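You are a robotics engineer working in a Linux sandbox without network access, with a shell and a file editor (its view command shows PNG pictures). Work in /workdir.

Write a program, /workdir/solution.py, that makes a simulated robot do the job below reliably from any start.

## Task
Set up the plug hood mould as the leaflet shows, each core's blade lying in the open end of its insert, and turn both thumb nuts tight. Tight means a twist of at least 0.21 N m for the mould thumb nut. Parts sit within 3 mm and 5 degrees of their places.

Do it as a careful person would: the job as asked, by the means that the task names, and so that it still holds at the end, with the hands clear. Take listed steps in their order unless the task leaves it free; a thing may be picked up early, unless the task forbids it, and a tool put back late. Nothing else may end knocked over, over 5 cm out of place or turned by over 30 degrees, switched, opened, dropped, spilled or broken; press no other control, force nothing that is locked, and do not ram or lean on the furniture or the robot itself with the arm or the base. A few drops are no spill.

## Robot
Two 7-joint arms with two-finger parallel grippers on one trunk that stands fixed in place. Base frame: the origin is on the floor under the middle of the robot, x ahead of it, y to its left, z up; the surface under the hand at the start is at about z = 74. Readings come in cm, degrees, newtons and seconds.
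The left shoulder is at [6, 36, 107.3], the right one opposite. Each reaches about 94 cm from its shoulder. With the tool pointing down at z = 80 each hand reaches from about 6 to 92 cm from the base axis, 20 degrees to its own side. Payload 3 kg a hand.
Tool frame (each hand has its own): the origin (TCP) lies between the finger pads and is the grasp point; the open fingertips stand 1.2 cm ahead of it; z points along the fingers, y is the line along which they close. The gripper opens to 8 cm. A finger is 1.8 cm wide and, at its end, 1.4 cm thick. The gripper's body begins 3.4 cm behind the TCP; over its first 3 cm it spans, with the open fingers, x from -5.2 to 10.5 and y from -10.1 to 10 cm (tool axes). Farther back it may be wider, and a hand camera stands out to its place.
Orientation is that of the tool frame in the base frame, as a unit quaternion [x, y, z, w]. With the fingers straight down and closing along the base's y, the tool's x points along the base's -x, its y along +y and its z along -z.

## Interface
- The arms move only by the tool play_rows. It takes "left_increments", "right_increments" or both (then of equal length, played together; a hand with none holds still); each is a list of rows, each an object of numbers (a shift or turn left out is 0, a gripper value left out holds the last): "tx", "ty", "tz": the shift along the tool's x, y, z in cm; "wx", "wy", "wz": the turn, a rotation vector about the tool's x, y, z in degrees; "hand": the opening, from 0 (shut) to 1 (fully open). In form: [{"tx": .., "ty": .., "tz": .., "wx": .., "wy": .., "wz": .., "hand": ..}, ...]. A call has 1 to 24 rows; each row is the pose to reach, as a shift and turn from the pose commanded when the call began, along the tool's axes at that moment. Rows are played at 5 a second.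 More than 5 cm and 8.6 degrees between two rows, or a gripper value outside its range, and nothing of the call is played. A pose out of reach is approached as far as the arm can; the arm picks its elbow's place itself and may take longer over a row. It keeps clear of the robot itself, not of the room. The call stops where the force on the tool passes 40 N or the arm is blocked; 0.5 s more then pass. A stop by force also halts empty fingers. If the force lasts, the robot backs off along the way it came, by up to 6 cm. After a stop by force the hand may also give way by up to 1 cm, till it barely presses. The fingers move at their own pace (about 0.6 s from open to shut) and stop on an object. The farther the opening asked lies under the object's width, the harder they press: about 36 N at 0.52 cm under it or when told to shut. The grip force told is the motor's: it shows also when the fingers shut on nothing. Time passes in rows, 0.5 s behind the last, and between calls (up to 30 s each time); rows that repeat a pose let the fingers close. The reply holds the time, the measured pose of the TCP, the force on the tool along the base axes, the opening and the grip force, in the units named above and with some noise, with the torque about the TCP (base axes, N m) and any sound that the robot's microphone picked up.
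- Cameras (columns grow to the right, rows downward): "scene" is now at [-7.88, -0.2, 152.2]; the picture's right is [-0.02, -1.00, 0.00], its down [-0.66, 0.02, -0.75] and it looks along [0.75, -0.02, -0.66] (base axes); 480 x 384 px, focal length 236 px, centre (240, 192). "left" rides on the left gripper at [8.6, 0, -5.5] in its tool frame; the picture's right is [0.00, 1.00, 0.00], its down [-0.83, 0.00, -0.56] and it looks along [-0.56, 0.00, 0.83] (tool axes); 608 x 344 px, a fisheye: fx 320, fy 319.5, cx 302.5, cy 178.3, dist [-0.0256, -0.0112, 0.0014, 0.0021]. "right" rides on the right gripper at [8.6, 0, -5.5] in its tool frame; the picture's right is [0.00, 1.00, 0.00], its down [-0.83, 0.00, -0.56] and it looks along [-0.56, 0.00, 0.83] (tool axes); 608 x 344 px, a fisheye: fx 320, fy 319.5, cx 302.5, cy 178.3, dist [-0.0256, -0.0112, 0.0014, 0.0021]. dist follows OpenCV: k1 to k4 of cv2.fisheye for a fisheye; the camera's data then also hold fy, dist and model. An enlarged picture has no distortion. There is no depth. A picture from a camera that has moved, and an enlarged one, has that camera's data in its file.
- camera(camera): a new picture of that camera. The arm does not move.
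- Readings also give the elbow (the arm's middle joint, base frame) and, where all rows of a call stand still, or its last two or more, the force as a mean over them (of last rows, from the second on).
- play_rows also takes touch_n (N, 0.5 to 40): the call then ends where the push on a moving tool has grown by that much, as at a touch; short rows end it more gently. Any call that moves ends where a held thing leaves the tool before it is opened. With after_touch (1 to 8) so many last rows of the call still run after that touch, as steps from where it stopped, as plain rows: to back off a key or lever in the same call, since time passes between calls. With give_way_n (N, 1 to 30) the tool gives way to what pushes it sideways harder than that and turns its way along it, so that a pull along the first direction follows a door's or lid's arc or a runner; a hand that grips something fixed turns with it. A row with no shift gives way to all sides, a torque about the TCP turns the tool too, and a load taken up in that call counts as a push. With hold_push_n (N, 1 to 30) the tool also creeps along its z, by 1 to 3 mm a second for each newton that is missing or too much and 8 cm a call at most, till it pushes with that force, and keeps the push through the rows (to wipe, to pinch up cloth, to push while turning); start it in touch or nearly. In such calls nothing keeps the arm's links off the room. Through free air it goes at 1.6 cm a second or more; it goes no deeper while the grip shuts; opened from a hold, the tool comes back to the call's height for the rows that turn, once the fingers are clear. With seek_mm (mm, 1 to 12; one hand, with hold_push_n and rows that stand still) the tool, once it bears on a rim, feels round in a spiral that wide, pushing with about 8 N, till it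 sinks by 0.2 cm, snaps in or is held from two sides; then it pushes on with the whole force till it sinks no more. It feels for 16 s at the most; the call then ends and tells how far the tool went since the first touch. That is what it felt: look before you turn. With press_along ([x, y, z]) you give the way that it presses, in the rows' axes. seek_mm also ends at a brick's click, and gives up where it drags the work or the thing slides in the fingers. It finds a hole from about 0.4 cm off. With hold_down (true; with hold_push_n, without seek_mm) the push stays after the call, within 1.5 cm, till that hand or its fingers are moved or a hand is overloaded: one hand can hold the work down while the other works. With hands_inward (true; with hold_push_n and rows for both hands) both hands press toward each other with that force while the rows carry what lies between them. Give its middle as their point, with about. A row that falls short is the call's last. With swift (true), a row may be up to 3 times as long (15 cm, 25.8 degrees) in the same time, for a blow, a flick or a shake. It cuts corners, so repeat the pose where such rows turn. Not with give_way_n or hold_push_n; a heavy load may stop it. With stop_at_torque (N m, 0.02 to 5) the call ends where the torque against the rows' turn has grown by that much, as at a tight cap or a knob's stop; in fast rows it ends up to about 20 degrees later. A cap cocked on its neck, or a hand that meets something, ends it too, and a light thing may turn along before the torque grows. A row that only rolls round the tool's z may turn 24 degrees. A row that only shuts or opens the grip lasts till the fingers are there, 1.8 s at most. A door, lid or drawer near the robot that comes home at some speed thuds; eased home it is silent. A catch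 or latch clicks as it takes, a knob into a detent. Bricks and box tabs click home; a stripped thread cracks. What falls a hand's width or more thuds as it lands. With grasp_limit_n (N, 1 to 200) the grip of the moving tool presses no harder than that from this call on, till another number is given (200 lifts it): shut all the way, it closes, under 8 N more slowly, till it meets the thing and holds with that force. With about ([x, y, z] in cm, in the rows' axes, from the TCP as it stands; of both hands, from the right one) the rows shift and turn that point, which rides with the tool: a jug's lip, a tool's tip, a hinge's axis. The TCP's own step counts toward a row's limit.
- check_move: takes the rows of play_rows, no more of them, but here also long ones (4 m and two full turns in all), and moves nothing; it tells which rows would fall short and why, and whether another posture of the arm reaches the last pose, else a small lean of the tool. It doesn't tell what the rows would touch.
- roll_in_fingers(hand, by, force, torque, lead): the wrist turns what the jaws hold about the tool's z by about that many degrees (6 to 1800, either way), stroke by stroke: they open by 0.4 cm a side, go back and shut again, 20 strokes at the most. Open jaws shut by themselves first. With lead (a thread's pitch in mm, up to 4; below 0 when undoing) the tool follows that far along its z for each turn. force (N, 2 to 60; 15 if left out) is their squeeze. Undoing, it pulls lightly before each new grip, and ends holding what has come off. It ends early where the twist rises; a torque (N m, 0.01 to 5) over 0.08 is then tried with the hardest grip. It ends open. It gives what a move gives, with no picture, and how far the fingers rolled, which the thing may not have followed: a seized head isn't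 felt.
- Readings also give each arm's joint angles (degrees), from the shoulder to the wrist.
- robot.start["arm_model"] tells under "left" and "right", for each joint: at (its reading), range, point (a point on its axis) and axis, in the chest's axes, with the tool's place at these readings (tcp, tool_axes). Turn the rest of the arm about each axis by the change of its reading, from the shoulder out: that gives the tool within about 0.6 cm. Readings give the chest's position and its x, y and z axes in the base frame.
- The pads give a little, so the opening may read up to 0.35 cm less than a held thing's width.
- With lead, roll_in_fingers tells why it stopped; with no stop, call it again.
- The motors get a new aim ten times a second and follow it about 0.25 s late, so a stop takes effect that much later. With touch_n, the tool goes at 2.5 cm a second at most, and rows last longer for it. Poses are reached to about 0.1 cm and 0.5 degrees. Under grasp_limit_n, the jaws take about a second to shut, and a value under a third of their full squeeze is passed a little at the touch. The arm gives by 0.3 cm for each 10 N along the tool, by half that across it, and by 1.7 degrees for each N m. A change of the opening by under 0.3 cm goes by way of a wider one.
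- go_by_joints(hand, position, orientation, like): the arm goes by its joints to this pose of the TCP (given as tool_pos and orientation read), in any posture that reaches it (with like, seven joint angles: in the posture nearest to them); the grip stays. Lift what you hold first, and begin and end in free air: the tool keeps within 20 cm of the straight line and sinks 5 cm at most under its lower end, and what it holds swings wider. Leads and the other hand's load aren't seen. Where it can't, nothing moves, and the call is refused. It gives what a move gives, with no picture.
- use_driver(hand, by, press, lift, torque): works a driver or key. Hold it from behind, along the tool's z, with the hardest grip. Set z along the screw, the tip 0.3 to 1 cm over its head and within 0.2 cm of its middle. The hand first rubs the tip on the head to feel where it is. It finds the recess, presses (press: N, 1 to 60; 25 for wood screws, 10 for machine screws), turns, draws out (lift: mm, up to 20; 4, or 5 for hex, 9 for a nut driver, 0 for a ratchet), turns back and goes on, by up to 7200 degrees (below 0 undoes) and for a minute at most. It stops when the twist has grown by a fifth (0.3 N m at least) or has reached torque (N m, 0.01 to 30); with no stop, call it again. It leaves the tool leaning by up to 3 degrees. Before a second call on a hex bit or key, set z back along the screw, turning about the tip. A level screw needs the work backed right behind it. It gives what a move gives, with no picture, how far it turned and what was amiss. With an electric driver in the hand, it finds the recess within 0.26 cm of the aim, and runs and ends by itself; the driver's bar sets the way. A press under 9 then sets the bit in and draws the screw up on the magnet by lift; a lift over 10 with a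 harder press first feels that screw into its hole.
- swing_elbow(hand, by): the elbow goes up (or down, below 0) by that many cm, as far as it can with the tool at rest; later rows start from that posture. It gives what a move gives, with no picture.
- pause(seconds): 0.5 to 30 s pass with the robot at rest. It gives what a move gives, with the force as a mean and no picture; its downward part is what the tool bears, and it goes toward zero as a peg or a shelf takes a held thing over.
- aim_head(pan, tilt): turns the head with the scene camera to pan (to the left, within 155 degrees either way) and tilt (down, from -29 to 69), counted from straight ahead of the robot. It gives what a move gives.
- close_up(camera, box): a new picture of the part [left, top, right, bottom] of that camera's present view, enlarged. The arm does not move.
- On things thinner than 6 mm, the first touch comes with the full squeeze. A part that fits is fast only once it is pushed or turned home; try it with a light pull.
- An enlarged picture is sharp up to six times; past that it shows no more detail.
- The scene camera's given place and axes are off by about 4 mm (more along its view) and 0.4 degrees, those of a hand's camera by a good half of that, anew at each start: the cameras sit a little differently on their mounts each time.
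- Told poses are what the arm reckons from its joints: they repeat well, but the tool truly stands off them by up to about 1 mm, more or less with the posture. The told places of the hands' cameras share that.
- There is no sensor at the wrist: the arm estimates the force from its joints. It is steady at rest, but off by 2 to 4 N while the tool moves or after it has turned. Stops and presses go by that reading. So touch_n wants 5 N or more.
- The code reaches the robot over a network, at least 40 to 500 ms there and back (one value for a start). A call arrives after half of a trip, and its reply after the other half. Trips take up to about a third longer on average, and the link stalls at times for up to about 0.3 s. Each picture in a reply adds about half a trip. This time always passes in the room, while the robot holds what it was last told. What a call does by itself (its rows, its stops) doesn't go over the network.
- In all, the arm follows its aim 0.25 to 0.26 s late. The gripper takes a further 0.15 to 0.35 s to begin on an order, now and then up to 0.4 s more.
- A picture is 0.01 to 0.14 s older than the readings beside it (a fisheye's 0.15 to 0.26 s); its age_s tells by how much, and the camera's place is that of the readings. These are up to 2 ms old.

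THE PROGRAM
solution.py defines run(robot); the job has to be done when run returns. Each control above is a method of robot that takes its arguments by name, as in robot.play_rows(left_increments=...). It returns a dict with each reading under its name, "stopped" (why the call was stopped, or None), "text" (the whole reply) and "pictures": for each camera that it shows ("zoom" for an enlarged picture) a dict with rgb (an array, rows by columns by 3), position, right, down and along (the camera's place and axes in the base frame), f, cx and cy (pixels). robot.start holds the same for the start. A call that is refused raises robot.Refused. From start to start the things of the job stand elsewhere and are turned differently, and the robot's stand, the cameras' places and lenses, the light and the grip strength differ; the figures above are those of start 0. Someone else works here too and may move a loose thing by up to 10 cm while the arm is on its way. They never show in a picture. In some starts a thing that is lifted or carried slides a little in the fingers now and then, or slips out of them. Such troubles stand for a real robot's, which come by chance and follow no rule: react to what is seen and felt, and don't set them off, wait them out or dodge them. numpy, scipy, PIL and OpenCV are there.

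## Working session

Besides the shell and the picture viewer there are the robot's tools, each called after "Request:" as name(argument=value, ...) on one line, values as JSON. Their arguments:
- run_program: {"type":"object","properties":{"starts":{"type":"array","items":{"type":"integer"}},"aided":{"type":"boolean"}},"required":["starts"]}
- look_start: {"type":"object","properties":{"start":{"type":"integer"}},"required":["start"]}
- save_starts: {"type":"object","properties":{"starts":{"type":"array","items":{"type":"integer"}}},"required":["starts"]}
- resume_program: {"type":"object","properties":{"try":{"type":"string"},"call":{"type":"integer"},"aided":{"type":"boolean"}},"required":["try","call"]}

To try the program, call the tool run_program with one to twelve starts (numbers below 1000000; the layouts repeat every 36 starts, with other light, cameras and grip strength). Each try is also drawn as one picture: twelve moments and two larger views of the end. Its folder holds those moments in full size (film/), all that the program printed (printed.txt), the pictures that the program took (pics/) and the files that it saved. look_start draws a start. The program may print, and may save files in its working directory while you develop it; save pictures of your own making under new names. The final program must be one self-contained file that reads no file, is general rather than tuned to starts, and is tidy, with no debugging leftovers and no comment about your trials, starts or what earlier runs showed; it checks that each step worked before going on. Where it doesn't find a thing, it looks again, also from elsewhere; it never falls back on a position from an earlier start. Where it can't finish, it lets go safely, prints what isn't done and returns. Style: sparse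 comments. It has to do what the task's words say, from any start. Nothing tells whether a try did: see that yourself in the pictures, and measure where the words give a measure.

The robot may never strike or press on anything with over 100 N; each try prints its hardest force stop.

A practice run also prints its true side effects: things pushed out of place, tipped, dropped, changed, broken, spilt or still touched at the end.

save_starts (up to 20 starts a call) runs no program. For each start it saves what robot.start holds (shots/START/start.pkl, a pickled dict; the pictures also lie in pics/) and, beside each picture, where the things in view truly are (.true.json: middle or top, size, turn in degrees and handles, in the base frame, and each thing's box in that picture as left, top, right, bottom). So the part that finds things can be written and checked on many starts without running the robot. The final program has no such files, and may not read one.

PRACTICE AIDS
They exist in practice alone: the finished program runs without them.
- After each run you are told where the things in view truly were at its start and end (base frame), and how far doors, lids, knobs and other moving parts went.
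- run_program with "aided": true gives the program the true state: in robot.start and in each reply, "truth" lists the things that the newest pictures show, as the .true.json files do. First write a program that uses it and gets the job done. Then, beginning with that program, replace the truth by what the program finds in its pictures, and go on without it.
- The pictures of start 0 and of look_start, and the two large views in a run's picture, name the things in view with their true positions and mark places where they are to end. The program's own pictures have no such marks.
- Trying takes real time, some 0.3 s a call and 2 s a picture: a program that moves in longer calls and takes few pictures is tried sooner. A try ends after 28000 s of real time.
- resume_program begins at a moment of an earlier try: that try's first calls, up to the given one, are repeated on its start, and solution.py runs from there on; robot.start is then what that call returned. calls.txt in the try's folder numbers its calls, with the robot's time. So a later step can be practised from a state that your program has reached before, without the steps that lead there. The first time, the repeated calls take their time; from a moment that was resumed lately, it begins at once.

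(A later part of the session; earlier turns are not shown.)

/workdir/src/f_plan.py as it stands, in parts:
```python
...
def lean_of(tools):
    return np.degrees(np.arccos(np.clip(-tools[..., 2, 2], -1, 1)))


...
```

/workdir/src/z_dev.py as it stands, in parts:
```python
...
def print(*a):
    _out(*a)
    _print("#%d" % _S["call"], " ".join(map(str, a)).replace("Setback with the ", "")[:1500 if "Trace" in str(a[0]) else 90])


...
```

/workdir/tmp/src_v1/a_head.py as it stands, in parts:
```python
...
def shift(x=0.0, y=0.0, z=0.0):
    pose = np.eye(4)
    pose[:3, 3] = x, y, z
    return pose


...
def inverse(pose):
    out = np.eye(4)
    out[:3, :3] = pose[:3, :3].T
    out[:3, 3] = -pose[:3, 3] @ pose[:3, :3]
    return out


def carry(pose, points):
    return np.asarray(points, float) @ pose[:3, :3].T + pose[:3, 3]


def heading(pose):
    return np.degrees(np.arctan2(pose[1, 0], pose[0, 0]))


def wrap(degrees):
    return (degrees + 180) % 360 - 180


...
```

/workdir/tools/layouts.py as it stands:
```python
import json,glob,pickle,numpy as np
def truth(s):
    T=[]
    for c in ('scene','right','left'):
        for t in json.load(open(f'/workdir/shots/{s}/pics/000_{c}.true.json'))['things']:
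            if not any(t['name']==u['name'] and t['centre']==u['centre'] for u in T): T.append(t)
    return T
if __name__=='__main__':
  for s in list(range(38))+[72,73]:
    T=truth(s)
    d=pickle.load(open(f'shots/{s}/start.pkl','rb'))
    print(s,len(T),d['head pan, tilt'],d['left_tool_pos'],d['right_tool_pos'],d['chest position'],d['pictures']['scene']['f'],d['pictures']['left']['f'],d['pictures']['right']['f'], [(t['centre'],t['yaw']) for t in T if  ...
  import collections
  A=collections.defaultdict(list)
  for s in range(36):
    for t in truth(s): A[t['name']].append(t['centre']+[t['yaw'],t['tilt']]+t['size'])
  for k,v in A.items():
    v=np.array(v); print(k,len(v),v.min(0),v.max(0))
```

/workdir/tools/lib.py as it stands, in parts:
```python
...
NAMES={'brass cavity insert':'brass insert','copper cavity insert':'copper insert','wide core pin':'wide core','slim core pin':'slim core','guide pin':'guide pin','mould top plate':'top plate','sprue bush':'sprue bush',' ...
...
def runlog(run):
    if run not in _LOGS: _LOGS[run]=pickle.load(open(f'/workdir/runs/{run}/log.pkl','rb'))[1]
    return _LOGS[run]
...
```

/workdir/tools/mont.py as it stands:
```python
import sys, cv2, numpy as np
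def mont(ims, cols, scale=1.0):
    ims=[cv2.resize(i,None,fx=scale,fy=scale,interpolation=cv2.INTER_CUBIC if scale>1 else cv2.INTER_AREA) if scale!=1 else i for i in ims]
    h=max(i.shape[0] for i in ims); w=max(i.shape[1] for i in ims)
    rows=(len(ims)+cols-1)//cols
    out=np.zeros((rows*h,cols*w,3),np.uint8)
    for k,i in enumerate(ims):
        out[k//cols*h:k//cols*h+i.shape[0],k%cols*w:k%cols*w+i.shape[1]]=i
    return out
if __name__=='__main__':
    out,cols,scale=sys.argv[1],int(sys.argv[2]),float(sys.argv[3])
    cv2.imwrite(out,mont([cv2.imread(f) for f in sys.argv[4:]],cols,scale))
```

View /workdir/tmp/a.png

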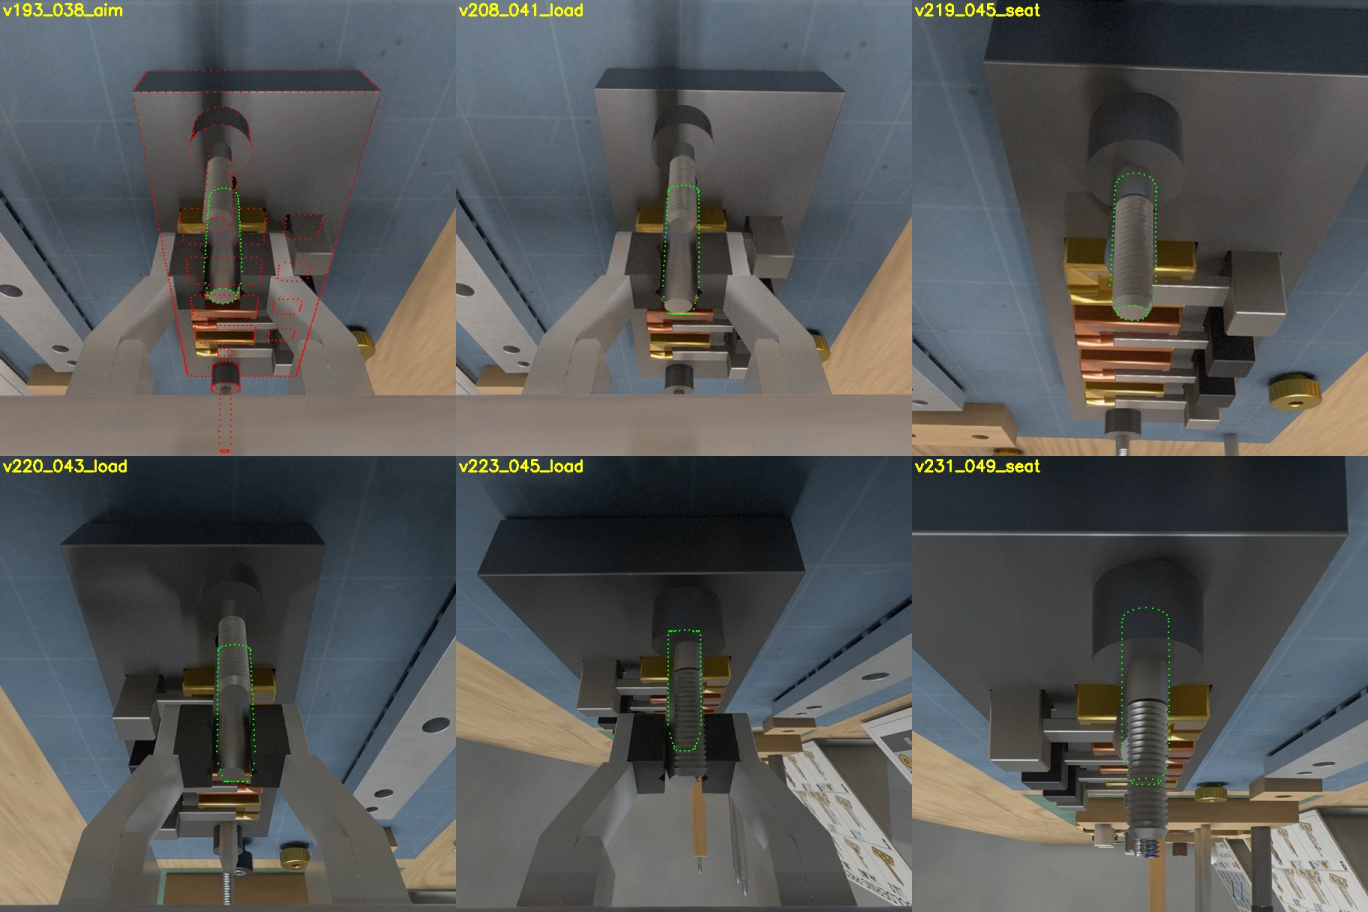

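```bash
cd /workdir
cat > tools/slides.py <<'E'
exec(open('/workdir/tools/lib.py').read())
import re
for d in sorted(sum([glob.glob('/workdir/runs/%s*'%a) for a in sys.argv[1:]],[])):
    run=d.split('/')[-1]; log=runlog(run); last={}; held=None; rd=None; n=0
    def P(r,s):
        p=shift(*r[s+'_tool_pos']); p[:3,:3]=Rotation.from_quat(r[s+'_orientation']).as_matrix(); return p
    for i,(name,k,r,_) in enumerate(log,1):
        if 'left_tool_pos' in r:
            rd=r; s='left' if 'left_increments' in k else 'right' if 'right_increments' in k else None
            if s and k[s+'_increments'][0].get('hand')==0 and len(k[s+'_increments'])==1 and r[s+'_gripper_width']>.3:
                t=min([t for t in T if t['name'] in NAMES],key=lambda t:np.linalg.norm(np.array(t['centre'])-r[s+'_tool_pos'])); held=(s,t,P(r,s),r['time_s'])
            elif s and k[s+'_increments'][0].get('hand',0)>0: held=None
            elif held and s and r[s+'_gripper_width']<.3: print(run,i,'SLIP',held[1]['name'],'after %.1fs'%(r['time_s']-held[3]),'moved',P(r,s)[:3,3]-held[2][:3,3]); held=None
        if r.get('truth') and name=='close_up':
            T=r['truth']
            if held:
                s,t,p0,_=held; p=P(rd,s); c=[u for u in T if u['name']==t['name']]
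                if c:
                    u=min(c,key=lambda u:np.linalg.norm(np.array(u['centre'])-p[:3,3])); n+=1
                    dd=carry(inverse(p),u['centre'])-carry(inverse(p0),t['centre'])
                    if np.linalg.norm(dd)>.17 or abs(u['tilt']-t['tilt'])>2.5: print(run,i,t['name'],dd,'tilt %.0f->%.0f'%(t['tilt'],u['tilt']),'lean %.0f %.0f'%(lean_of(p0),lean_of(p)),'dyaw %.1f'%wrap(u['yaw']-t['yaw']-heading(p@inverse(p0))))
                held=None
E
python3 tools/slides.py 015 018; grep "short" runs/018*/trace.txt | sed 's/runs.018_start//;s/.trace.txt//' | python3 -c "
import sys,re,numpy as np
A=[]
for l in sys.stdin:
    v=[float(x) for x in re.findall(r'-?\d+\.\d*',l.split('short')[1])]; A.append(v)
    if v[2]>.2: print(l.strip().replace('short',''),end='; ')
print(len(A),np.std(A,0))"
```

```text
015_start2 225 SLIP sprue bush after 1.4s moved [-0.05  0.02  2.91]
018_start13 123 SLIP wide core pin after 1.7s moved [-0.07  0.02  2.88]
018_start16 85 copper cavity insert [-0.04 -0.17  0.02] tilt 0->0 lean 0 0 dyaw 0.6
018_start25 41 SLIP brass cavity insert after 3.7s moved [ 5.25 -8.76  4.6 ]
018_start25 130 wide core pin [-0.02 -0.19  0.06] tilt 0->1 lean 0 0 dyaw 0.3
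018_start25 178 SLIP slim core pin after 1.6s moved [-0.02  0.01  3.06]
018_start28 132 slim core pin [0.13 0.14 0.05] tilt 0->0 lean 0 0 dyaw 0.3
018_start28 337 mould thumb nut [-0.07 -0.17 -0.02] tilt 0->0 lean 0 1 dyaw 0.4
018_start29 70 copper cavity insert [ 0.   -0.17 -0.05] tilt 0->0 lean 0 0 dyaw -0.5
018_start29 228 guide pin [-0.01 -0.04 -0.05] tilt 90->0 lean 30 60 dyaw -51.8
018_start29 294 sprue bush [-0.2   0.13 -0.03] tilt 0->0 lean 30 30 dyaw 0.0
018_start29 366 mould thumb nut [ 0.07 -0.16 -0.02] tilt 0->0 lean 22 22 dyaw 0.4
018_start3 54 SLIP brass cavity insert after 2.1s moved [-0.02  0.    2.96]
018_start3 75 SLIP brass cavity insert after 4.5s moved [0.02 0.12 4.87]
018_start35 130 wide core pin [0.06 0.46 0.07] tilt 0->15 lean 29 24 dyaw -8.4
018_start6 250 sprue bush [0.01 0.04 0.01] tilt 90->1 lean 45 45 dyaw 120.4
16:#263  [ 0.05 -0.03  0.75]; 16:#331  [-0.01  0.01  0.72]; 28:#254  [0.02 0.02 0.75]; 28:#339  [-0.01  0.    0.73]; 29:#278  [-0.01 -0.    0.79]; 29:#314  [ 0.03 -0.03  0.75]; 29:#382  [-0.02 -0.05  0.69]; 35:#196  [0.03 0.06 0.84]; 35:#205  [-0.11 -0.6   0.6 ]; 35:#216  [-0.01 -0.27  0.29]; 35:#278  [-0.03  0.08  1.74]; 35:#289  [0.16 0.17 0.23]; 35:#320  [ 0.04 -0.01  0.74]; 35:#373  [-0.02  0.01  0.8 ]; 6:#253  [ 0.07 -0.01  1.08]; 6:#294  [-0.02 -0.02  0.8 ]; 6:#363  [-0.01 -0.01  0.79]; 98 [0.05222865 0.08000495 0.33047353]
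```

```bash
cd /workdir && wc -l src/*.py && ls tools tmp | head -100
```

```text
   90 src/a_head.py
  225 src/b_shape.py
  252 src/c_vision.py
   95 src/d_find.py
  197 src/e_arm.py
  281 src/f_plan.py
  220 src/g_job.py
  254 src/h_run.py
  162 src/z_dev.py
 1776 total
tmp:
a.png
b.png
c.png
cam0.pkl
exp1.py
exp2.py
exp3.py
m1.py
m2.py
o0
o1
pa0.txt
pa1.txt
plan.txt
plan_all.py
rows.pkl
src_v1
t1.py
t2.py
t3.py
t4.py
t5.py
t6.py
t7.py
u1.py
u2.py
u3.py
u4.py
u5.py
why.py

tools:
build.sh
bundle.py
layouts.py
lib.py
meas.py
mont.py
rep.py
slides.py
sum.sh
```

```bash
cd /workdir && cat src/a_head.py src/b_shape.py src/c_vision.py
```

```text
"""Sets up the plug hood mould. Lengths are in cm, poses are 4x4 matrices in the base frame."""
import itertools
from collections import Counter, namedtuple

import cv2
import numpy as np
from scipy.optimize import least_squares
from scipy.spatial import ConvexHull
from scipy.spatial.transform import Rotation

UP = np.array([0.0, 0.0, 1.0])
BENCH_HEIGHT = 74.0


class Setback(Exception):
    """A step did not work out."""


# ---------------------------------------------------------------- poses

def shift(x=0.0, y=0.0, z=0.0):
    pose = np.eye(4)
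    pose[:3, 3] = x, y, z
    return pose


def turn(axis, degrees):
    c, s = np.cos(np.radians(degrees)), np.sin(np.radians(degrees))
    i, j = {"x": (1, 2), "y": (2, 0), "z": (0, 1)}[axis]
    pose = np.eye(4)
    pose[i, i], pose[i, j], pose[j, i], pose[j, j] = c, -s, s, c
    return pose


def twist(step):
    pose = shift(*step[:3])
    pose[:3, :3] = cv2.Rodrigues(np.array(step[3:], float))[0]
    return pose


def untwist(pose):
    return np.r_[pose[:3, 3], Rotation.from_matrix(pose[:3, :3]).as_rotvec()]


def inverse(pose):
    out = np.eye(4)
    out[:3, :3] = pose[:3, :3].T
    out[:3, 3] = -pose[:3, 3] @ pose[:3, :3]
    return out


def carry(pose, points):
    return np.asarray(points, float) @ pose[:3, :3].T + pose[:3, 3]


def heading(pose):
    return np.degrees(np.arctan2(pose[1, 0], pose[0, 0]))


def wrap(degrees):
    return (degrees + 180) % 360 - 180


def unit(vectors):
    return vectors / (np.linalg.norm(vectors, axis=-1, keepdims=True) + 1e-12)


def angle_between(a, b):
    return np.degrees(np.arccos(np.clip(unit(a) @ unit(b), -1, 1)))


def separation(a, b):
    """The distance and the angle between two poses."""
    step = untwist(inverse(a) @ b)
    return np.linalg.norm(step[:3]), np.degrees(np.linalg.norm(step[3:]))


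def swing(a, b):
    """The least rotation vector that turns direction a into b."""
    return unit(np.cross(a, b)) * np.radians(angle_between(a, b))


def about(point, motion):
    return shift(*point) @ motion @ shift(*-np.asarray(point))


def grid(*axes):
    return np.stack(np.meshgrid(*axes, indexing="ij"), -1).reshape(-1, len(axes)).astype(float)


# ---------------------------------------------------------------- shapes

class Shape:
    """Convex solids, and the edges of them that a camera may see."""

    def __init__(self, spacing=0.16):
        self.spacing = spacing
        self.solids, self.cones, self.sights = [], [], {}
        self.corners = self.points = self.tangents = self.skin = np.zeros((0, 3))
        self.fine = np.zeros(0, bool)

    def _add(self, points, tangents, fine):
        self.points = np.vstack([self.points, points])
        self.tangents = np.vstack([self.tangents, tangents])
        self.fine = np.r_[self.fine, np.full(len(points), fine)]

    def _along(self, a, b):
        a, b = np.asarray(a, float), np.asarray(b, float)
        n = max(1, int(round(np.linalg.norm(b - a) / self.spacing)) - 1)
        return a + np.outer(np.arange(1, n + 1) / (n + 1), b - a), np.tile(unit(b - a), (n, 1))

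    def line(self, *corners, fine=False):
        for a, b in zip(corners, corners[1:]):
            self._add(*self._along(a, b), fine)
        return self

    def frame(self, x0, x1, y0, y1, z, fine=False):
        return self.line((x0, y0, z), (x1, y0, z), (x1, y1, z), (x0, y1, z), (x0, y0, z), fine=fine)

    def ring(self, radius, z, at=(0, 0)):
        a = np.linspace(0, 2 * np.pi, max(12, int(2 * np.pi * radius / self.spacing)), endpoint=False)
        self._add(np.c_[at[0] + radius * np.cos(a), at[1] + radius * np.sin(a), z + 0 * a],
                  np.c_[-np.sin(a), np.cos(a), 0 * a], False)
        return self

    def solid(self, corners):
        corners = np.array(list(corners), float)
        planes = np.unique(ConvexHull(corners).equations.round(6), axis=0)
        self.solids.append((planes[:, :3], -planes[:, 3], corners.min(0), corners.max(0)))
        self.corners = np.vstack([self.corners, corners])
        self.middle = (self.corners.min(0) + self.corners.max(0)) / 2
        self.radius = np.linalg.norm(self.corners - self.middle, axis=1).max()
        return self

    def box(self, x0, x1, y0, y1, z0, z1, edges=True, bevel=0.0):
        self.solid(itertools.product((x0, x1), (y0, y1), (z0, z1)))
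        if edges:
            x0, y0, z0, x1, y1, z1 = x0 + bevel, y0 + bevel, z0 + bevel, x1 - bevel, y1 - bevel, z1 - bevel
            self.frame(x0, x1, y0, y1, z0).frame(x0, x1, y0, y1, z1)
            for x, y in itertools.product((x0, x1), (y0, y1)):
                self.line((x, y, z0), (x, y, z1))
        return self

    def cone(self, r0, r1, z0, z1, at=(0, 0), rims=(True, True)):
        a = np.linspace(0, 2 * np.pi, 20, endpoint=False)
        ends = (r0, z0), (r1, z1)
        self.solid(np.vstack([np.c_[at[0] + r * np.cos(a), at[1] + r * np.sin(a), z + 0 * a] for r, z in ends]))
        self.cones.append((r0, r1, z0, z1, at))
        for shown, (r, z) in zip(rims, ends):
            if shown:
                self.ring(r, z, at)
        return self

    def coloured(self, x0, x1, y0, y1, z0, z1):
        """Marks the region whose colour tells the kind."""
        self.skin = grid(np.linspace(x0, x1, 3), np.linspace(y0, y1, 3), np.linspace(z0, z1, 3))
        return self

    def hides(self, points, eye, grow=-0.04):
        hidden = np.zeros(len(points), bool)
        for normals, offsets, _, _ in self.solids:
            rate = (eye - points) @ normals.T + 1e-12
            t = (offsets + grow - points @ normals.T) / rate
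            hidden |= np.where(rate < 0, t, 0).max(1) < np.minimum(np.where(rate > 0, t, 1).min(1), 1)
        return hidden

    def gap(self, points, limit):
        """The least distance from the points, up to limit; below 0 inside."""
        for normals, offsets, low, high in self.solids:
            near = points[((points > low - limit) & (points < high + limit)).all(1)]
            if len(near):
                outside = np.linalg.norm(np.maximum(np.maximum(low - near, near - high), 0), axis=1)
                faces = (near @ normals.T - offsets).max(1)
                limit = min(limit, np.where(outside > 0, np.maximum(outside, faces), faces).min())
        return limit

    def outline(self, eye):
        """Edge points in sight from eye (shape frame), their tangents, and which of them are fine detail."""
        points, tangents = [self.points], [self.tangents]
        for r0, r1, z0, z1, at in self.cones:
            dx, dy = eye[0] - at[0], eye[1] - at[1]
            ratio = (r0 + (r1 - r0) * (eye[2] - z0) / (z1 - z0)) / (np.hypot(dx, dy) + 1e-9)
            for side in (1, -1) if abs(ratio) < 1 else ():
                a = np.arctan2(dy, dx) + side * np.arccos(ratio)
                p, t = self._along(*[(at[0] + r * np.cos(a), at[1] + r * np.sin(a), z) for r, z in ((r0, z0), (r1, z1))])
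                points.append(p)
                tangents.append(t)
        points, tangents = np.vstack(points), np.vstack(tangents)
        fine = np.r_[self.fine, np.zeros(len(points) - len(self.fine), bool)]
        keep = ~self.hides(points, eye) & (np.abs((unit(eye - points) * tangents).sum(1)) < 0.96)
        return points[keep], tangents[keep], fine[keep]

    def sketch(self, eye):
        """A thinned outline for searching, kept for like directions of view."""
        way = eye - self.middle
        key = (*np.round(6 * unit(way)).astype(int), np.linalg.norm(way) > 45)
        if key not in self.sights:
            points, tangents, fine = self.outline(eye)
            some = np.flatnonzero(~fine)
            some = some[np.linspace(0, len(some) - 1, min(len(some), int(36 + 8 * self.radius))).astype(int)]
            self.sights[key] = points[some], tangents[some]
        return self.sights[key]


ROW_X, SOCKET_X, SLAB_TOP, FLOOR, SPACER_TOP, STUD_TOP = 1.3, -2.6, 2.37, 1.4, 3.77, 7.2
POCKET_Y, PIN_Y, STUD_Y, PLATE_TOP, THREAD_PITCH = (1.8, 5.4), 8.2, 10.8, 5.0, 0.125


def insert_shape(cavity, notch, floor):
    s = Shape().box(-2, 2, -1.2, 1.2, 0, floor, False).frame(-1.97, 1.97, -1.17, 1.17, 0.03)
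    s.box(1, 2, -1.2, 1.2, 0, 1.83, False).box(-2, -1.6, -1.2, 1.2, 0, 1.73, False)
    for k in (-1, 1):
        s.box(-2, 2, k * cavity, k * 1.2, 0, 2, False).box(1, 2, k * 0.17, k * 1.2, 0, 2, False)
        s.line((-1.97, k * notch, 1.97), (-1.97, k * 1.17, 1.97), (1.97, k * 1.17, 1.97), (1.97, k * notch, 1.97))
        s.line((1.97, k * notch, 2), (1.97, k * 0.17, 2), (1, k * 0.17, 2), (1, k * cavity, 2), (-1.6, k * cavity, 2),
               (-1.6, k * notch, 2), (-2, k * notch, 2), fine=True)
        for x in (-1.97, 1.97):
            s.line((x, k * 1.17, 0), (x, k * 1.17, 2))
    s.frame(-1.6, 1, -cavity, cavity, floor, True).frame(-2, -1.6, -notch, notch, 1.73, True)
    return s.coloured(-1.5, 1.5, -0.8, 0.8, 1.5, 1.9)


def core_shape(blade):
    s = Shape().box(-0.8, 0.8, -0.8, 0.8, 0, 3.2, bevel=0.025).box(0.8, 4.4, -blade, blade, 1.75, 2.23, bevel=0.015)
    return s.coloured(-0.45, 0.45, -0.45, 0.45, 0.8, 2.8)


def plate_shape():
    s = Shape(0.3).box(-2.2, 2.2, -12.5, 12.5, 0.4, 1.6, bevel=0.025).ring(0.74, 1.58)
    s.box(-2, 2, -6.6, 6.6, 0, 0.4, False)
    for k in (-1, 1):
        s.ring(0.67, 1.58, (0, k * PIN_Y)).ring(0.51, 1.58, (0, k * STUD_Y))
    return s.coloured(-1.5, 1.5, -10, 6, 1.5, 1.6)


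def bolster_shape():
    s = Shape(0.3).box(-4.5, 4.5, -12.5, 12.5, 0, 2.4, bevel=0.025)
    for k in (-1, 1):
        for y in POCKET_Y:
            s.frame(ROW_X - 2.06, ROW_X + 2.06, k * y - 1.26, k * y + 1.26, SLAB_TOP)
            s.frame(SOCKET_X - 0.86, SOCKET_X + 0.86, k * y - 0.86, k * y + 0.86, SLAB_TOP)
        stud = ROW_X, k * STUD_Y
        s.ring(0.64, SLAB_TOP, (ROW_X, k * PIN_Y)).cone(1.1, 1.1, 2.4, SPACER_TOP, stud)
        s.cone(0.4, 0.4, SPACER_TOP, STUD_TOP - 0.05, stud, (False, False)).ring(0.31, STUD_TOP, stud)
    return s.coloured(-4.1, -3.8, -11, 11, 2.3, 2.4)


def rack_shape():
    s = Shape(0.5).box(-13, 13, -5.1, 5.1, 0, 3)
    s.cone(0.85, 0.85, 3, 13, (10, 0), (True, False)).cone(1.35, 1.35, 13, 24, (10, 0), (False, False))
    for y in (-2.8, 2.8):
        s.cone(1.05, 1.05, 3, 5.6, (-10, y)).cone(0.95, 0.95, 3, 7, (-4, y)).cone(0.6, 0.6, 3, 20, (2.5, y))
    return s


SHAPES = {
    "brass insert": insert_shape(0.8, 0.63, 1.4),
    "copper insert": insert_shape(0.53, 0.4, 1.6),
    "wide core": core_shape(0.58),
    "slim core": core_shape(0.33),
    "guide pin": Shape().cone(0.6, 0.6, 0, 3.55, rims=(True, False)).cone(0.6, 0.39, 3.55, 4.2, rims=(False, True))
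    .coloured(-0.2, 0.2, -0.2, 0.2, 1.5, 3.8),
    "top plate": plate_shape(),
    "sprue bush": Shape().cone(0.68, 0.68, 0, 1.1, rims=(True, False)).cone(1.39, 1.39, 1.1, 2.45)
    .ring(0.66, 2.5).ring(0.29, 2.5).coloured(-0.8, 0.8, -0.8, 0.8, 1.4, 2),
    "thumb nut": Shape().cone(0.79, 0.79, 0, 0.53, rims=(True, False)).cone(1.5, 1.5, 0.53, 1.57)
    .ring(0.46, 1.6).ring(0.46, 0).coloured(-0.85, 0.85, -0.85, 0.85, 1.2, 1.5),
    "bolster": bolster_shape(),
    "pin block": Shape(0.3).box(-5, 5, -3, 3, 0, 1.8).ring(0.7, 1.8, (2.8, 0)).ring(0.7, 1.8, (-2.8, 0)),
    "bush block": Shape(0.3).box(-2.5, 2.5, -2.5, 2.5, 0, 1.6).ring(0.75, 1.6),
    "rack": rack_shape(),
    "leaflet": Shape(0.6).solid((x, y, z) for x, z in ((0, 0), (14.9, 25.8), (15.5, 0)) for y in (-21, 21))
    .line((7, -21, 12.15), (0, -21, 0), (0, 21, 0), (7, 21, 12.15)),
}
PARTS = {"brass insert": 2, "copper insert": 2, "wide core": 2, "slim core": 2, "guide pin": 2, "top plate": 1,
         "sprue bush": 1, "thumb nut": 2}
ROUND = ("guide pin", "sprue bush", "thumb nut")

# The ways in which each part can rest on a flat surface; upright comes first.
INSERT_RESTS = [("x", 0), ("x", 90), ("x", -90), ("x", 180), ("y", 90), ("y", -90)]
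CORE_RESTS = [("x", 0), ("y", 26), ("x", 90), ("x", -90), ("y", -90), ("y", 180), ("y", 165)]
RESTS = {"brass insert": INSERT_RESTS, "copper insert": INSERT_RESTS, "wide core": CORE_RESTS, "slim core": CORE_RESTS,
         "guide pin": [("y", 0), ("y", 90)], "sprue bush": [("y", 0), ("y", 90), ("y", 57), ("y", 180)],
         "thumb nut": [("y", 0), ("y", 180), ("y", 90)], "top plate": [("y", 0), ("y", 90), ("y", -90), ("y", 180)]}
DECKS = {"bolster": 2.4, "top plate": 1.6, "pin block": 1.8, "bush block": 1.6, "rack": 3}  # tops that a part may land on


class Thing:
    def __init__(self, kind, pose, score=0.0):
        self.kind, self.pose, self.shape = kind, pose, SHAPES[kind]
        self.score, self.evidence, self.middle = score, 0.0, carry(pose, self.shape.middle)
        corners = carry(pose, self.shape.corners)
        self.low, self.high = corners.min(0), corners.max(0)

    @property
    def tilt(self):
        return angle_between(self.pose[:3, 2], UP)

    def gap(self, points, limit):
        near = points[np.linalg.norm(points - self.middle, axis=1) < self.shape.radius + max(limit, 0)]
        return self.shape.gap(carry(inverse(self.pose), near), limit) if len(near) else limit

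    def hides(self, points, eye, grow=0.05):
        back = inverse(self.pose)
        return self.shape.hides(carry(back, points), carry(back, eye), grow)


def resting(kind, attitude):
    """The pose with that attitude in which the thing's middle is over the origin and it rests on z = 0."""
    shape, pose = SHAPES[kind], attitude.copy()
    pose[:3, 3] = 0
    x, y, _ = carry(pose, shape.middle)
    return shift(-x, -y, -carry(pose, shape.corners)[:, 2].min()) @ pose


# ---------------------------------------------------------------- seeing

def told_pose(picture):
    u, _, vt = np.linalg.svd(np.stack([picture["right"], picture["down"], picture["along"]], 1))
    pose = shift(*picture["position"])
    pose[:3, :3] = u @ vt
    return pose


class View:
    """An undistorted picture. mend turns the camera's told pose into its true one."""

    def __init__(self, picture, mend=np.eye(4)):
        self.rgb = np.asarray(picture["rgb"], np.float32)
        self.tone = cv2.GaussianBlur(np.sqrt(self.rgb + 6), (0, 0), 0.8)
        self.size = np.array(self.rgb.shape[1::-1])
        self.focal, self.centre = picture["f"], np.array([picture["cx"], picture["cy"]]) - 0.5
        self.told = told_pose(picture)
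        self.pose = self.told @ mend
        self.reliefs = {}

    @property
    def eye(self):
        return self.pose[:3, 3]

    def pixels(self, local):
        return self.centre + self.focal * local[..., :2] / np.maximum(local[..., 2:], 0.5)

    def project(self, points):
        return self.pixels(carry(inverse(self.pose), points))

    def contains(self, pixels, border=3):
        return ((pixels > border) & (pixels < self.size - 1 - border)).all(-1)

    def scale(self, point):
        return self.focal / max((point - self.eye) @ self.pose[:3, 2], 3)

    def relief(self, shrink):
        """For each of eight directions, how plain an edge of that direction is near each pixel."""
        if shrink not in self.reliefs:
            tone = self.tone[:self.size[1] // shrink * shrink, :self.size[0] // shrink * shrink]
            tone = cv2.resize(tone, None, fx=1 / shrink, fy=1 / shrink, interpolation=cv2.INTER_AREA)
            gx, gy = cv2.Sobel(tone, -1, 1, 0) / 8, cv2.Sobel(tone, -1, 0, 1) / 8
            xx, xy, yy = (gx * gx).sum(2), (gx * gy).sum(2), (gy * gy).sum(2)
            strength, direction = (xx + yy) / (xx + yy + 0.07), np.arctan2(2 * xy, xx - yy)
            maps = []
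            for k in range(8):
                fitting = (255 * strength * np.maximum(np.cos(direction - k * np.pi / 4), 0) ** 2).astype(np.uint8)
                near = cv2.dilate(fitting, np.ones((3, 3), np.uint8))
                maps.append(np.maximum(near, cv2.dilate(near, np.ones((3, 3), np.uint8)) // 2))
                maps[-1][[0, -1]] = maps[-1][:, [0, -1]] = 50
            self.reliefs[shrink] = np.stack(maps)
        return self.reliefs[shrink]

    def slopes(self, pixels, normals, reach):
        """The edge strength along each normal, at half-pixel steps within reach."""
        steps = np.arange(-np.ceil(reach) - 1, np.ceil(reach) + 1.01, 0.5)
        profile = 0
        for side in (-1.5, 0, 1.5):
            at = (pixels + side * normals[:, ::-1] * (1, -1))[:, None] + steps[:, None] * normals[:, None]
            profile = profile + sample(self.tone, at) / 3
        return steps[1:-1], np.linalg.norm(profile[:, 2:] - profile[:, :-2], axis=2)

    def edges(self, pixels, normals, reach):
        """The offset and strength of the likeliest edge along each normal."""
        steps, slope = self.slopes(pixels, normals, reach)
        inner = slope[:, 1:-1]
        peaks = np.where((inner >= slope[:, 2:]) & (inner > slope[:, :-2]), inner / (1 + inner / 2), 0)
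        rows, best = np.arange(len(slope)), (peaks * np.exp(-(steps[1:-1] / reach) ** 2)).argmax(1)
        a, b, c = (slope[rows, best + k] for k in range(3))
        between = np.clip(0.25 * (a - c) / np.minimum(a - 2 * b + c, -1e-6), -0.5, 0.5)
        return steps[best + 1] + between, np.where(peaks[rows, best] > 0, b, 0)


def sample(image, at):
    return cv2.remap(image, at.astype(np.float32), None, cv2.INTER_LINEAR, borderMode=cv2.BORDER_REPLICATE)


def stitch(pictures):
    """One picture from overlapping enlargements by a camera at rest, their exposures evened out."""
    focal, (height, width) = pictures[0]["f"], pictures[0]["rgb"].shape[:2]
    starts = np.array([(-p["cx"] / p["f"], -p["cy"] / p["f"]) for p in pictures]) * focal
    corner = starts.min(0)
    size = (starts.max(0) - corner + (width, height)).astype(int)
    total, weight = np.zeros((size[1], size[0], 3), np.float32), np.zeros((size[1], size[0]), np.float32)
    fade = np.outer(*[np.minimum(np.minimum(np.arange(n), np.arange(n)[::-1]) + 0.1, 16) for n in (height, width)])
    for picture, start in zip(pictures, starts):
        warp = np.c_[np.eye(2) * focal / picture["f"], start - corner]
        tile = cv2.warpAffine(np.asarray(picture["rgb"], np.float32), warp, tuple(size), flags=cv2.INTER_CUBIC,
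                              borderMode=cv2.BORDER_REPLICATE)
        share = cv2.warpAffine(fade.astype(np.float32), warp, tuple(size))
        both = (share > 1) & (weight > 1)
        if both.any():
            tile *= (total[both] / weight[both, None]).mean(0) / tile[both].mean(0)
        total += tile * share[..., None]
        weight += share
    return dict(pictures[0], rgb=np.maximum(total / (weight[..., None] + 1e-6), 0), cx=-corner[0], cy=-corner[1])


def traced(view, shape, seen, blockers=()):
    """The visible edges of a shape whose pose in the camera frame is seen: points, pixels, normals, lengths, fine."""
    points, tangents, fine = shape.outline(inverse(seen)[:3, 3])
    pixels = view.pixels(carry(seen, points))
    keep = view.contains(pixels) & (carry(seen, points)[:, 2] > 2)
    placed = carry(view.pose @ seen, points)
    for thing in blockers:
        keep[keep] = ~thing.hides(placed[keep], view.eye)
    points, tangents, pixels = points[keep], tangents[keep], pixels[keep]
    along = (view.pixels(carry(seen, points + 0.01 * tangents)) - pixels) / 0.01
    lengths = shape.spacing * np.linalg.norm(along, axis=1) * carry(seen, points)[:, 2] / view.focal
    return points, pixels, unit(along)[:, ::-1] * (1, -1), lengths, fine[keep]


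def adjust(model, spread, reaches, start=None):
    """Fits edges. model(x) lists (view, shape, pose in the camera frame, blockers); spread is how far x may stray."""
    spread = np.asarray(spread, float)
    x = np.zeros(len(spread)) if start is None else np.array(start, float)
    for reach in reaches:
        matches = []
        for view, shape, seen, blockers in model(x):
            points, pixels, normals, _, _ = traced(view, shape, seen, blockers)
            if len(points) < 5:
                matches.append(None)
                continue
            scale = view.focal / carry(seen, points)[:, 2].mean()
            span = max(reach * scale, 1.5)
            offset, strength = view.edges(pixels, normals, span)
            trust = np.clip((strength - 0.1) / 0.3, 0, 1) / (1 + (offset / (0.4 * span)) ** 2)
            weight = np.sqrt(trust * min(1, 3 * shape.radius / len(points))) / np.hypot(0.3, 0.015 * scale)
            matches.append((points, pixels + offset[:, None] * normals, normals * weight[:, None]))

        def misfit(y):
            return np.concatenate([((view.pixels(carry(seen, m[0])) - m[1]) * m[2]).sum(1)
                                   for (view, _, seen, _), m in zip(model(y), matches) if m] + [y / spread])

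        now = misfit(x)
        slopes = np.stack([(misfit(x + 1e-4 * e) - now) / 1e-4 for e in np.eye(len(x))], 1)
        x = x - np.linalg.lstsq(slopes, now, rcond=None)[0]
    return x


def support(view, thing, blockers=()):
    """The share of the thing's outline that the picture shows, and the length of edges that the thing explains."""
    _, pixels, normals, lengths, fine = traced(view, thing.shape, inverse(view.pose) @ thing.pose, blockers)
    if len(pixels) < 12:
        return np.zeros(2)
    slack = max(0.9, 0.06 * view.scale(thing.middle))
    offset, strength = view.edges(pixels, normals, 1.5 * slack)
    at, along = pixels + offset[:, None] * normals, normals[:, ::-1] * (1, -1)
    across = np.linalg.norm(sample(view.tone, (at + along)[None]) - sample(view.tone, (at - along)[None]), axis=2)[0] / 2
    shown = strength ** 2 / (strength ** 2 + 0.04 + 8 * across ** 2) * np.exp(-0.5 * (offset / slack) ** 2)
    weight = np.where(fine, 0.3, 1.0) * lengths
    return np.array([shown @ weight / (weight.sum() + 0.4), (shown - 0.22) @ lengths])


def colour(view, thing):
    """The thing's hue, its saturation, and its brightness against the surroundings."""
    rgb = np.median(sample(view.rgb, view.project(carry(thing.pose, thing.shape.skin))[None])[0], axis=0)
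    a = np.linspace(0, 2 * np.pi, 24, endpoint=False)
    around = sample(view.rgb, view.project(thing.middle + 3.5 * np.c_[np.cos(a), np.sin(a), 0 * a])[None])[0]
    hue, saturation, value = cv2.cvtColor(rgb[None, None].astype(np.float32), cv2.COLOR_RGB2HSV)[0, 0]
    return hue, saturation, value / (np.median(around.max(1)) + 1)


def ramp(value, bad, good):
    return float(np.clip((value - bad) / (good - bad), 0, 1))


def colour_match(view, thing):
    if thing.kind not in PARTS:
        return 1.0
    hue, saturation, brightness = colour(view, thing)
    if thing.kind in ("brass insert", "thumb nut"):
        return 0.4 + 0.6 * ramp(hue, 24, 31) * ramp(hue, 80, 65) * max(ramp(saturation, 0.52, 0.64), ramp(hue, 42, 48))
    if thing.kind == "copper insert":
        return 0.4 + 0.6 * ramp(hue, 33, 27) * ramp(saturation, 0.35, 0.55)
    black = thing.kind in ("slim core", "sprue bush")
    fit = ramp(brightness, 0.85, 0.5) if black else ramp(brightness, 0.25, 0.5) * ramp(saturation, 0.7, 0.56)
    return 1 - (1 - fit) * (0.6 if view.scale(thing.middle) < 22 else 0.15)  # from close by, the shape tells more


def sweep(view, kind, poses, moves, step, count=1):
    """Tries every pose with every shift, step apart. Gives the few best as things."""
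    shape = SHAPES[kind]
    middle = carry(poses[len(poses) // 2], shape.middle) - UP * max(shape.middle[2] - 2.2, 0)
    shrink = max(1, int(round(view.scale(middle) * step / 2.6)))
    maps = view.relief(shrink)
    _, height, width = maps.shape
    moves = moves[view.contains(view.project(middle + moves))]
    if not len(moves):
        return []
    slides = np.round((view.project(middle + moves) - view.project(middle)) / shrink).astype(np.int32)
    best, which = np.zeros(len(slides)), np.zeros(len(slides), int)
    for i, pose in enumerate(poses):
        seen = inverse(view.pose) @ pose
        points, tangents = shape.sketch(inverse(seen)[:3, 3])
        pixels = view.pixels(carry(seen, points))
        along = view.pixels(carry(seen, points + 0.01 * tangents)) - pixels
        layer = np.round(np.arctan2(-along[:, 0], along[:, 1]) * 8 / np.pi).astype(np.int32) % 8
        u, v = np.round((pixels + 0.5) / shrink - 0.5).astype(np.int32).T
        index = np.clip(v[:, None] + slides[:, 1], 0, height - 1) * width + np.clip(u[:, None] + slides[:, 0], 0, width - 1)
        score = maps.take(index + (layer * height * width)[:, None]).sum(0, dtype=np.int32) / (255 * len(u))
        which[score > best] = i
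        best = np.maximum(best, score)
    found = []
    while len(found) < count and best.max() > 0:
        i = best.argmax()
        found.append(Thing(kind, shift(*moves[i]) @ poses[which[i]], best[i]))
        best[np.linalg.norm(moves - moves[i], axis=1) < 0.8] = 0
    return found


def sweep_around(view, kind, attitudes, centre, span, step=0.25, count=1):
    ticks = np.arange(-round(span / step), round(span / step) + 1) * step
    return sweep(view, kind, [shift(*centre) @ attitude for attitude in attitudes], grid(ticks, ticks, [0]), step, count)


def attitudes_of(kind, rest=("x", 0)):
    base = turn(*rest)
    if kind in ROUND and abs(base[2, 2]) > 0.99:
        yaws = [0]
    elif kind in ("top plate", "bolster"):
        yaws = np.arange(-90, 90, 2)
    elif kind in RESTS:
        yaws = np.arange(0, 360, 7.5)
    else:
        yaws = np.arange(-6, 7, 2)
    return [resting(kind, turn("z", yaw) @ base) for yaw in yaws]


def settle(views, thing, blockers=(), reaches=(0.35, 0.2, 0.12, 0.08), rise=0.02, lean=0.002):
    """Refines the pose of a thing at rest and scores it."""
    middle = thing.middle

    def moved(x):
        return about(middle, twist(x)) @ thing.pose

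    blockers = [b for b in blockers if any(in_line(view.eye, thing, b) for view in views)]
    x = adjust(lambda x: [(view, thing.shape, inverse(view.pose) @ moved(x), blockers) for view in views],
               [0.5, 0.5, rise, lean, lean, 0.15], reaches)
    result = Thing(thing.kind, moved(x))
    result.score, result.evidence = np.mean([support(v, result, blockers) * colour_match(v, result) for v in views], 0)
    return result


def in_line(eye, thing, other):
    """Whether other may hide some of thing."""
    way = thing.middle - eye
    t = np.clip((other.middle - eye) @ way / (way @ way), 0, 1)
    return np.linalg.norm(eye + t * way - other.middle) < thing.shape.radius + other.shape.radius
```

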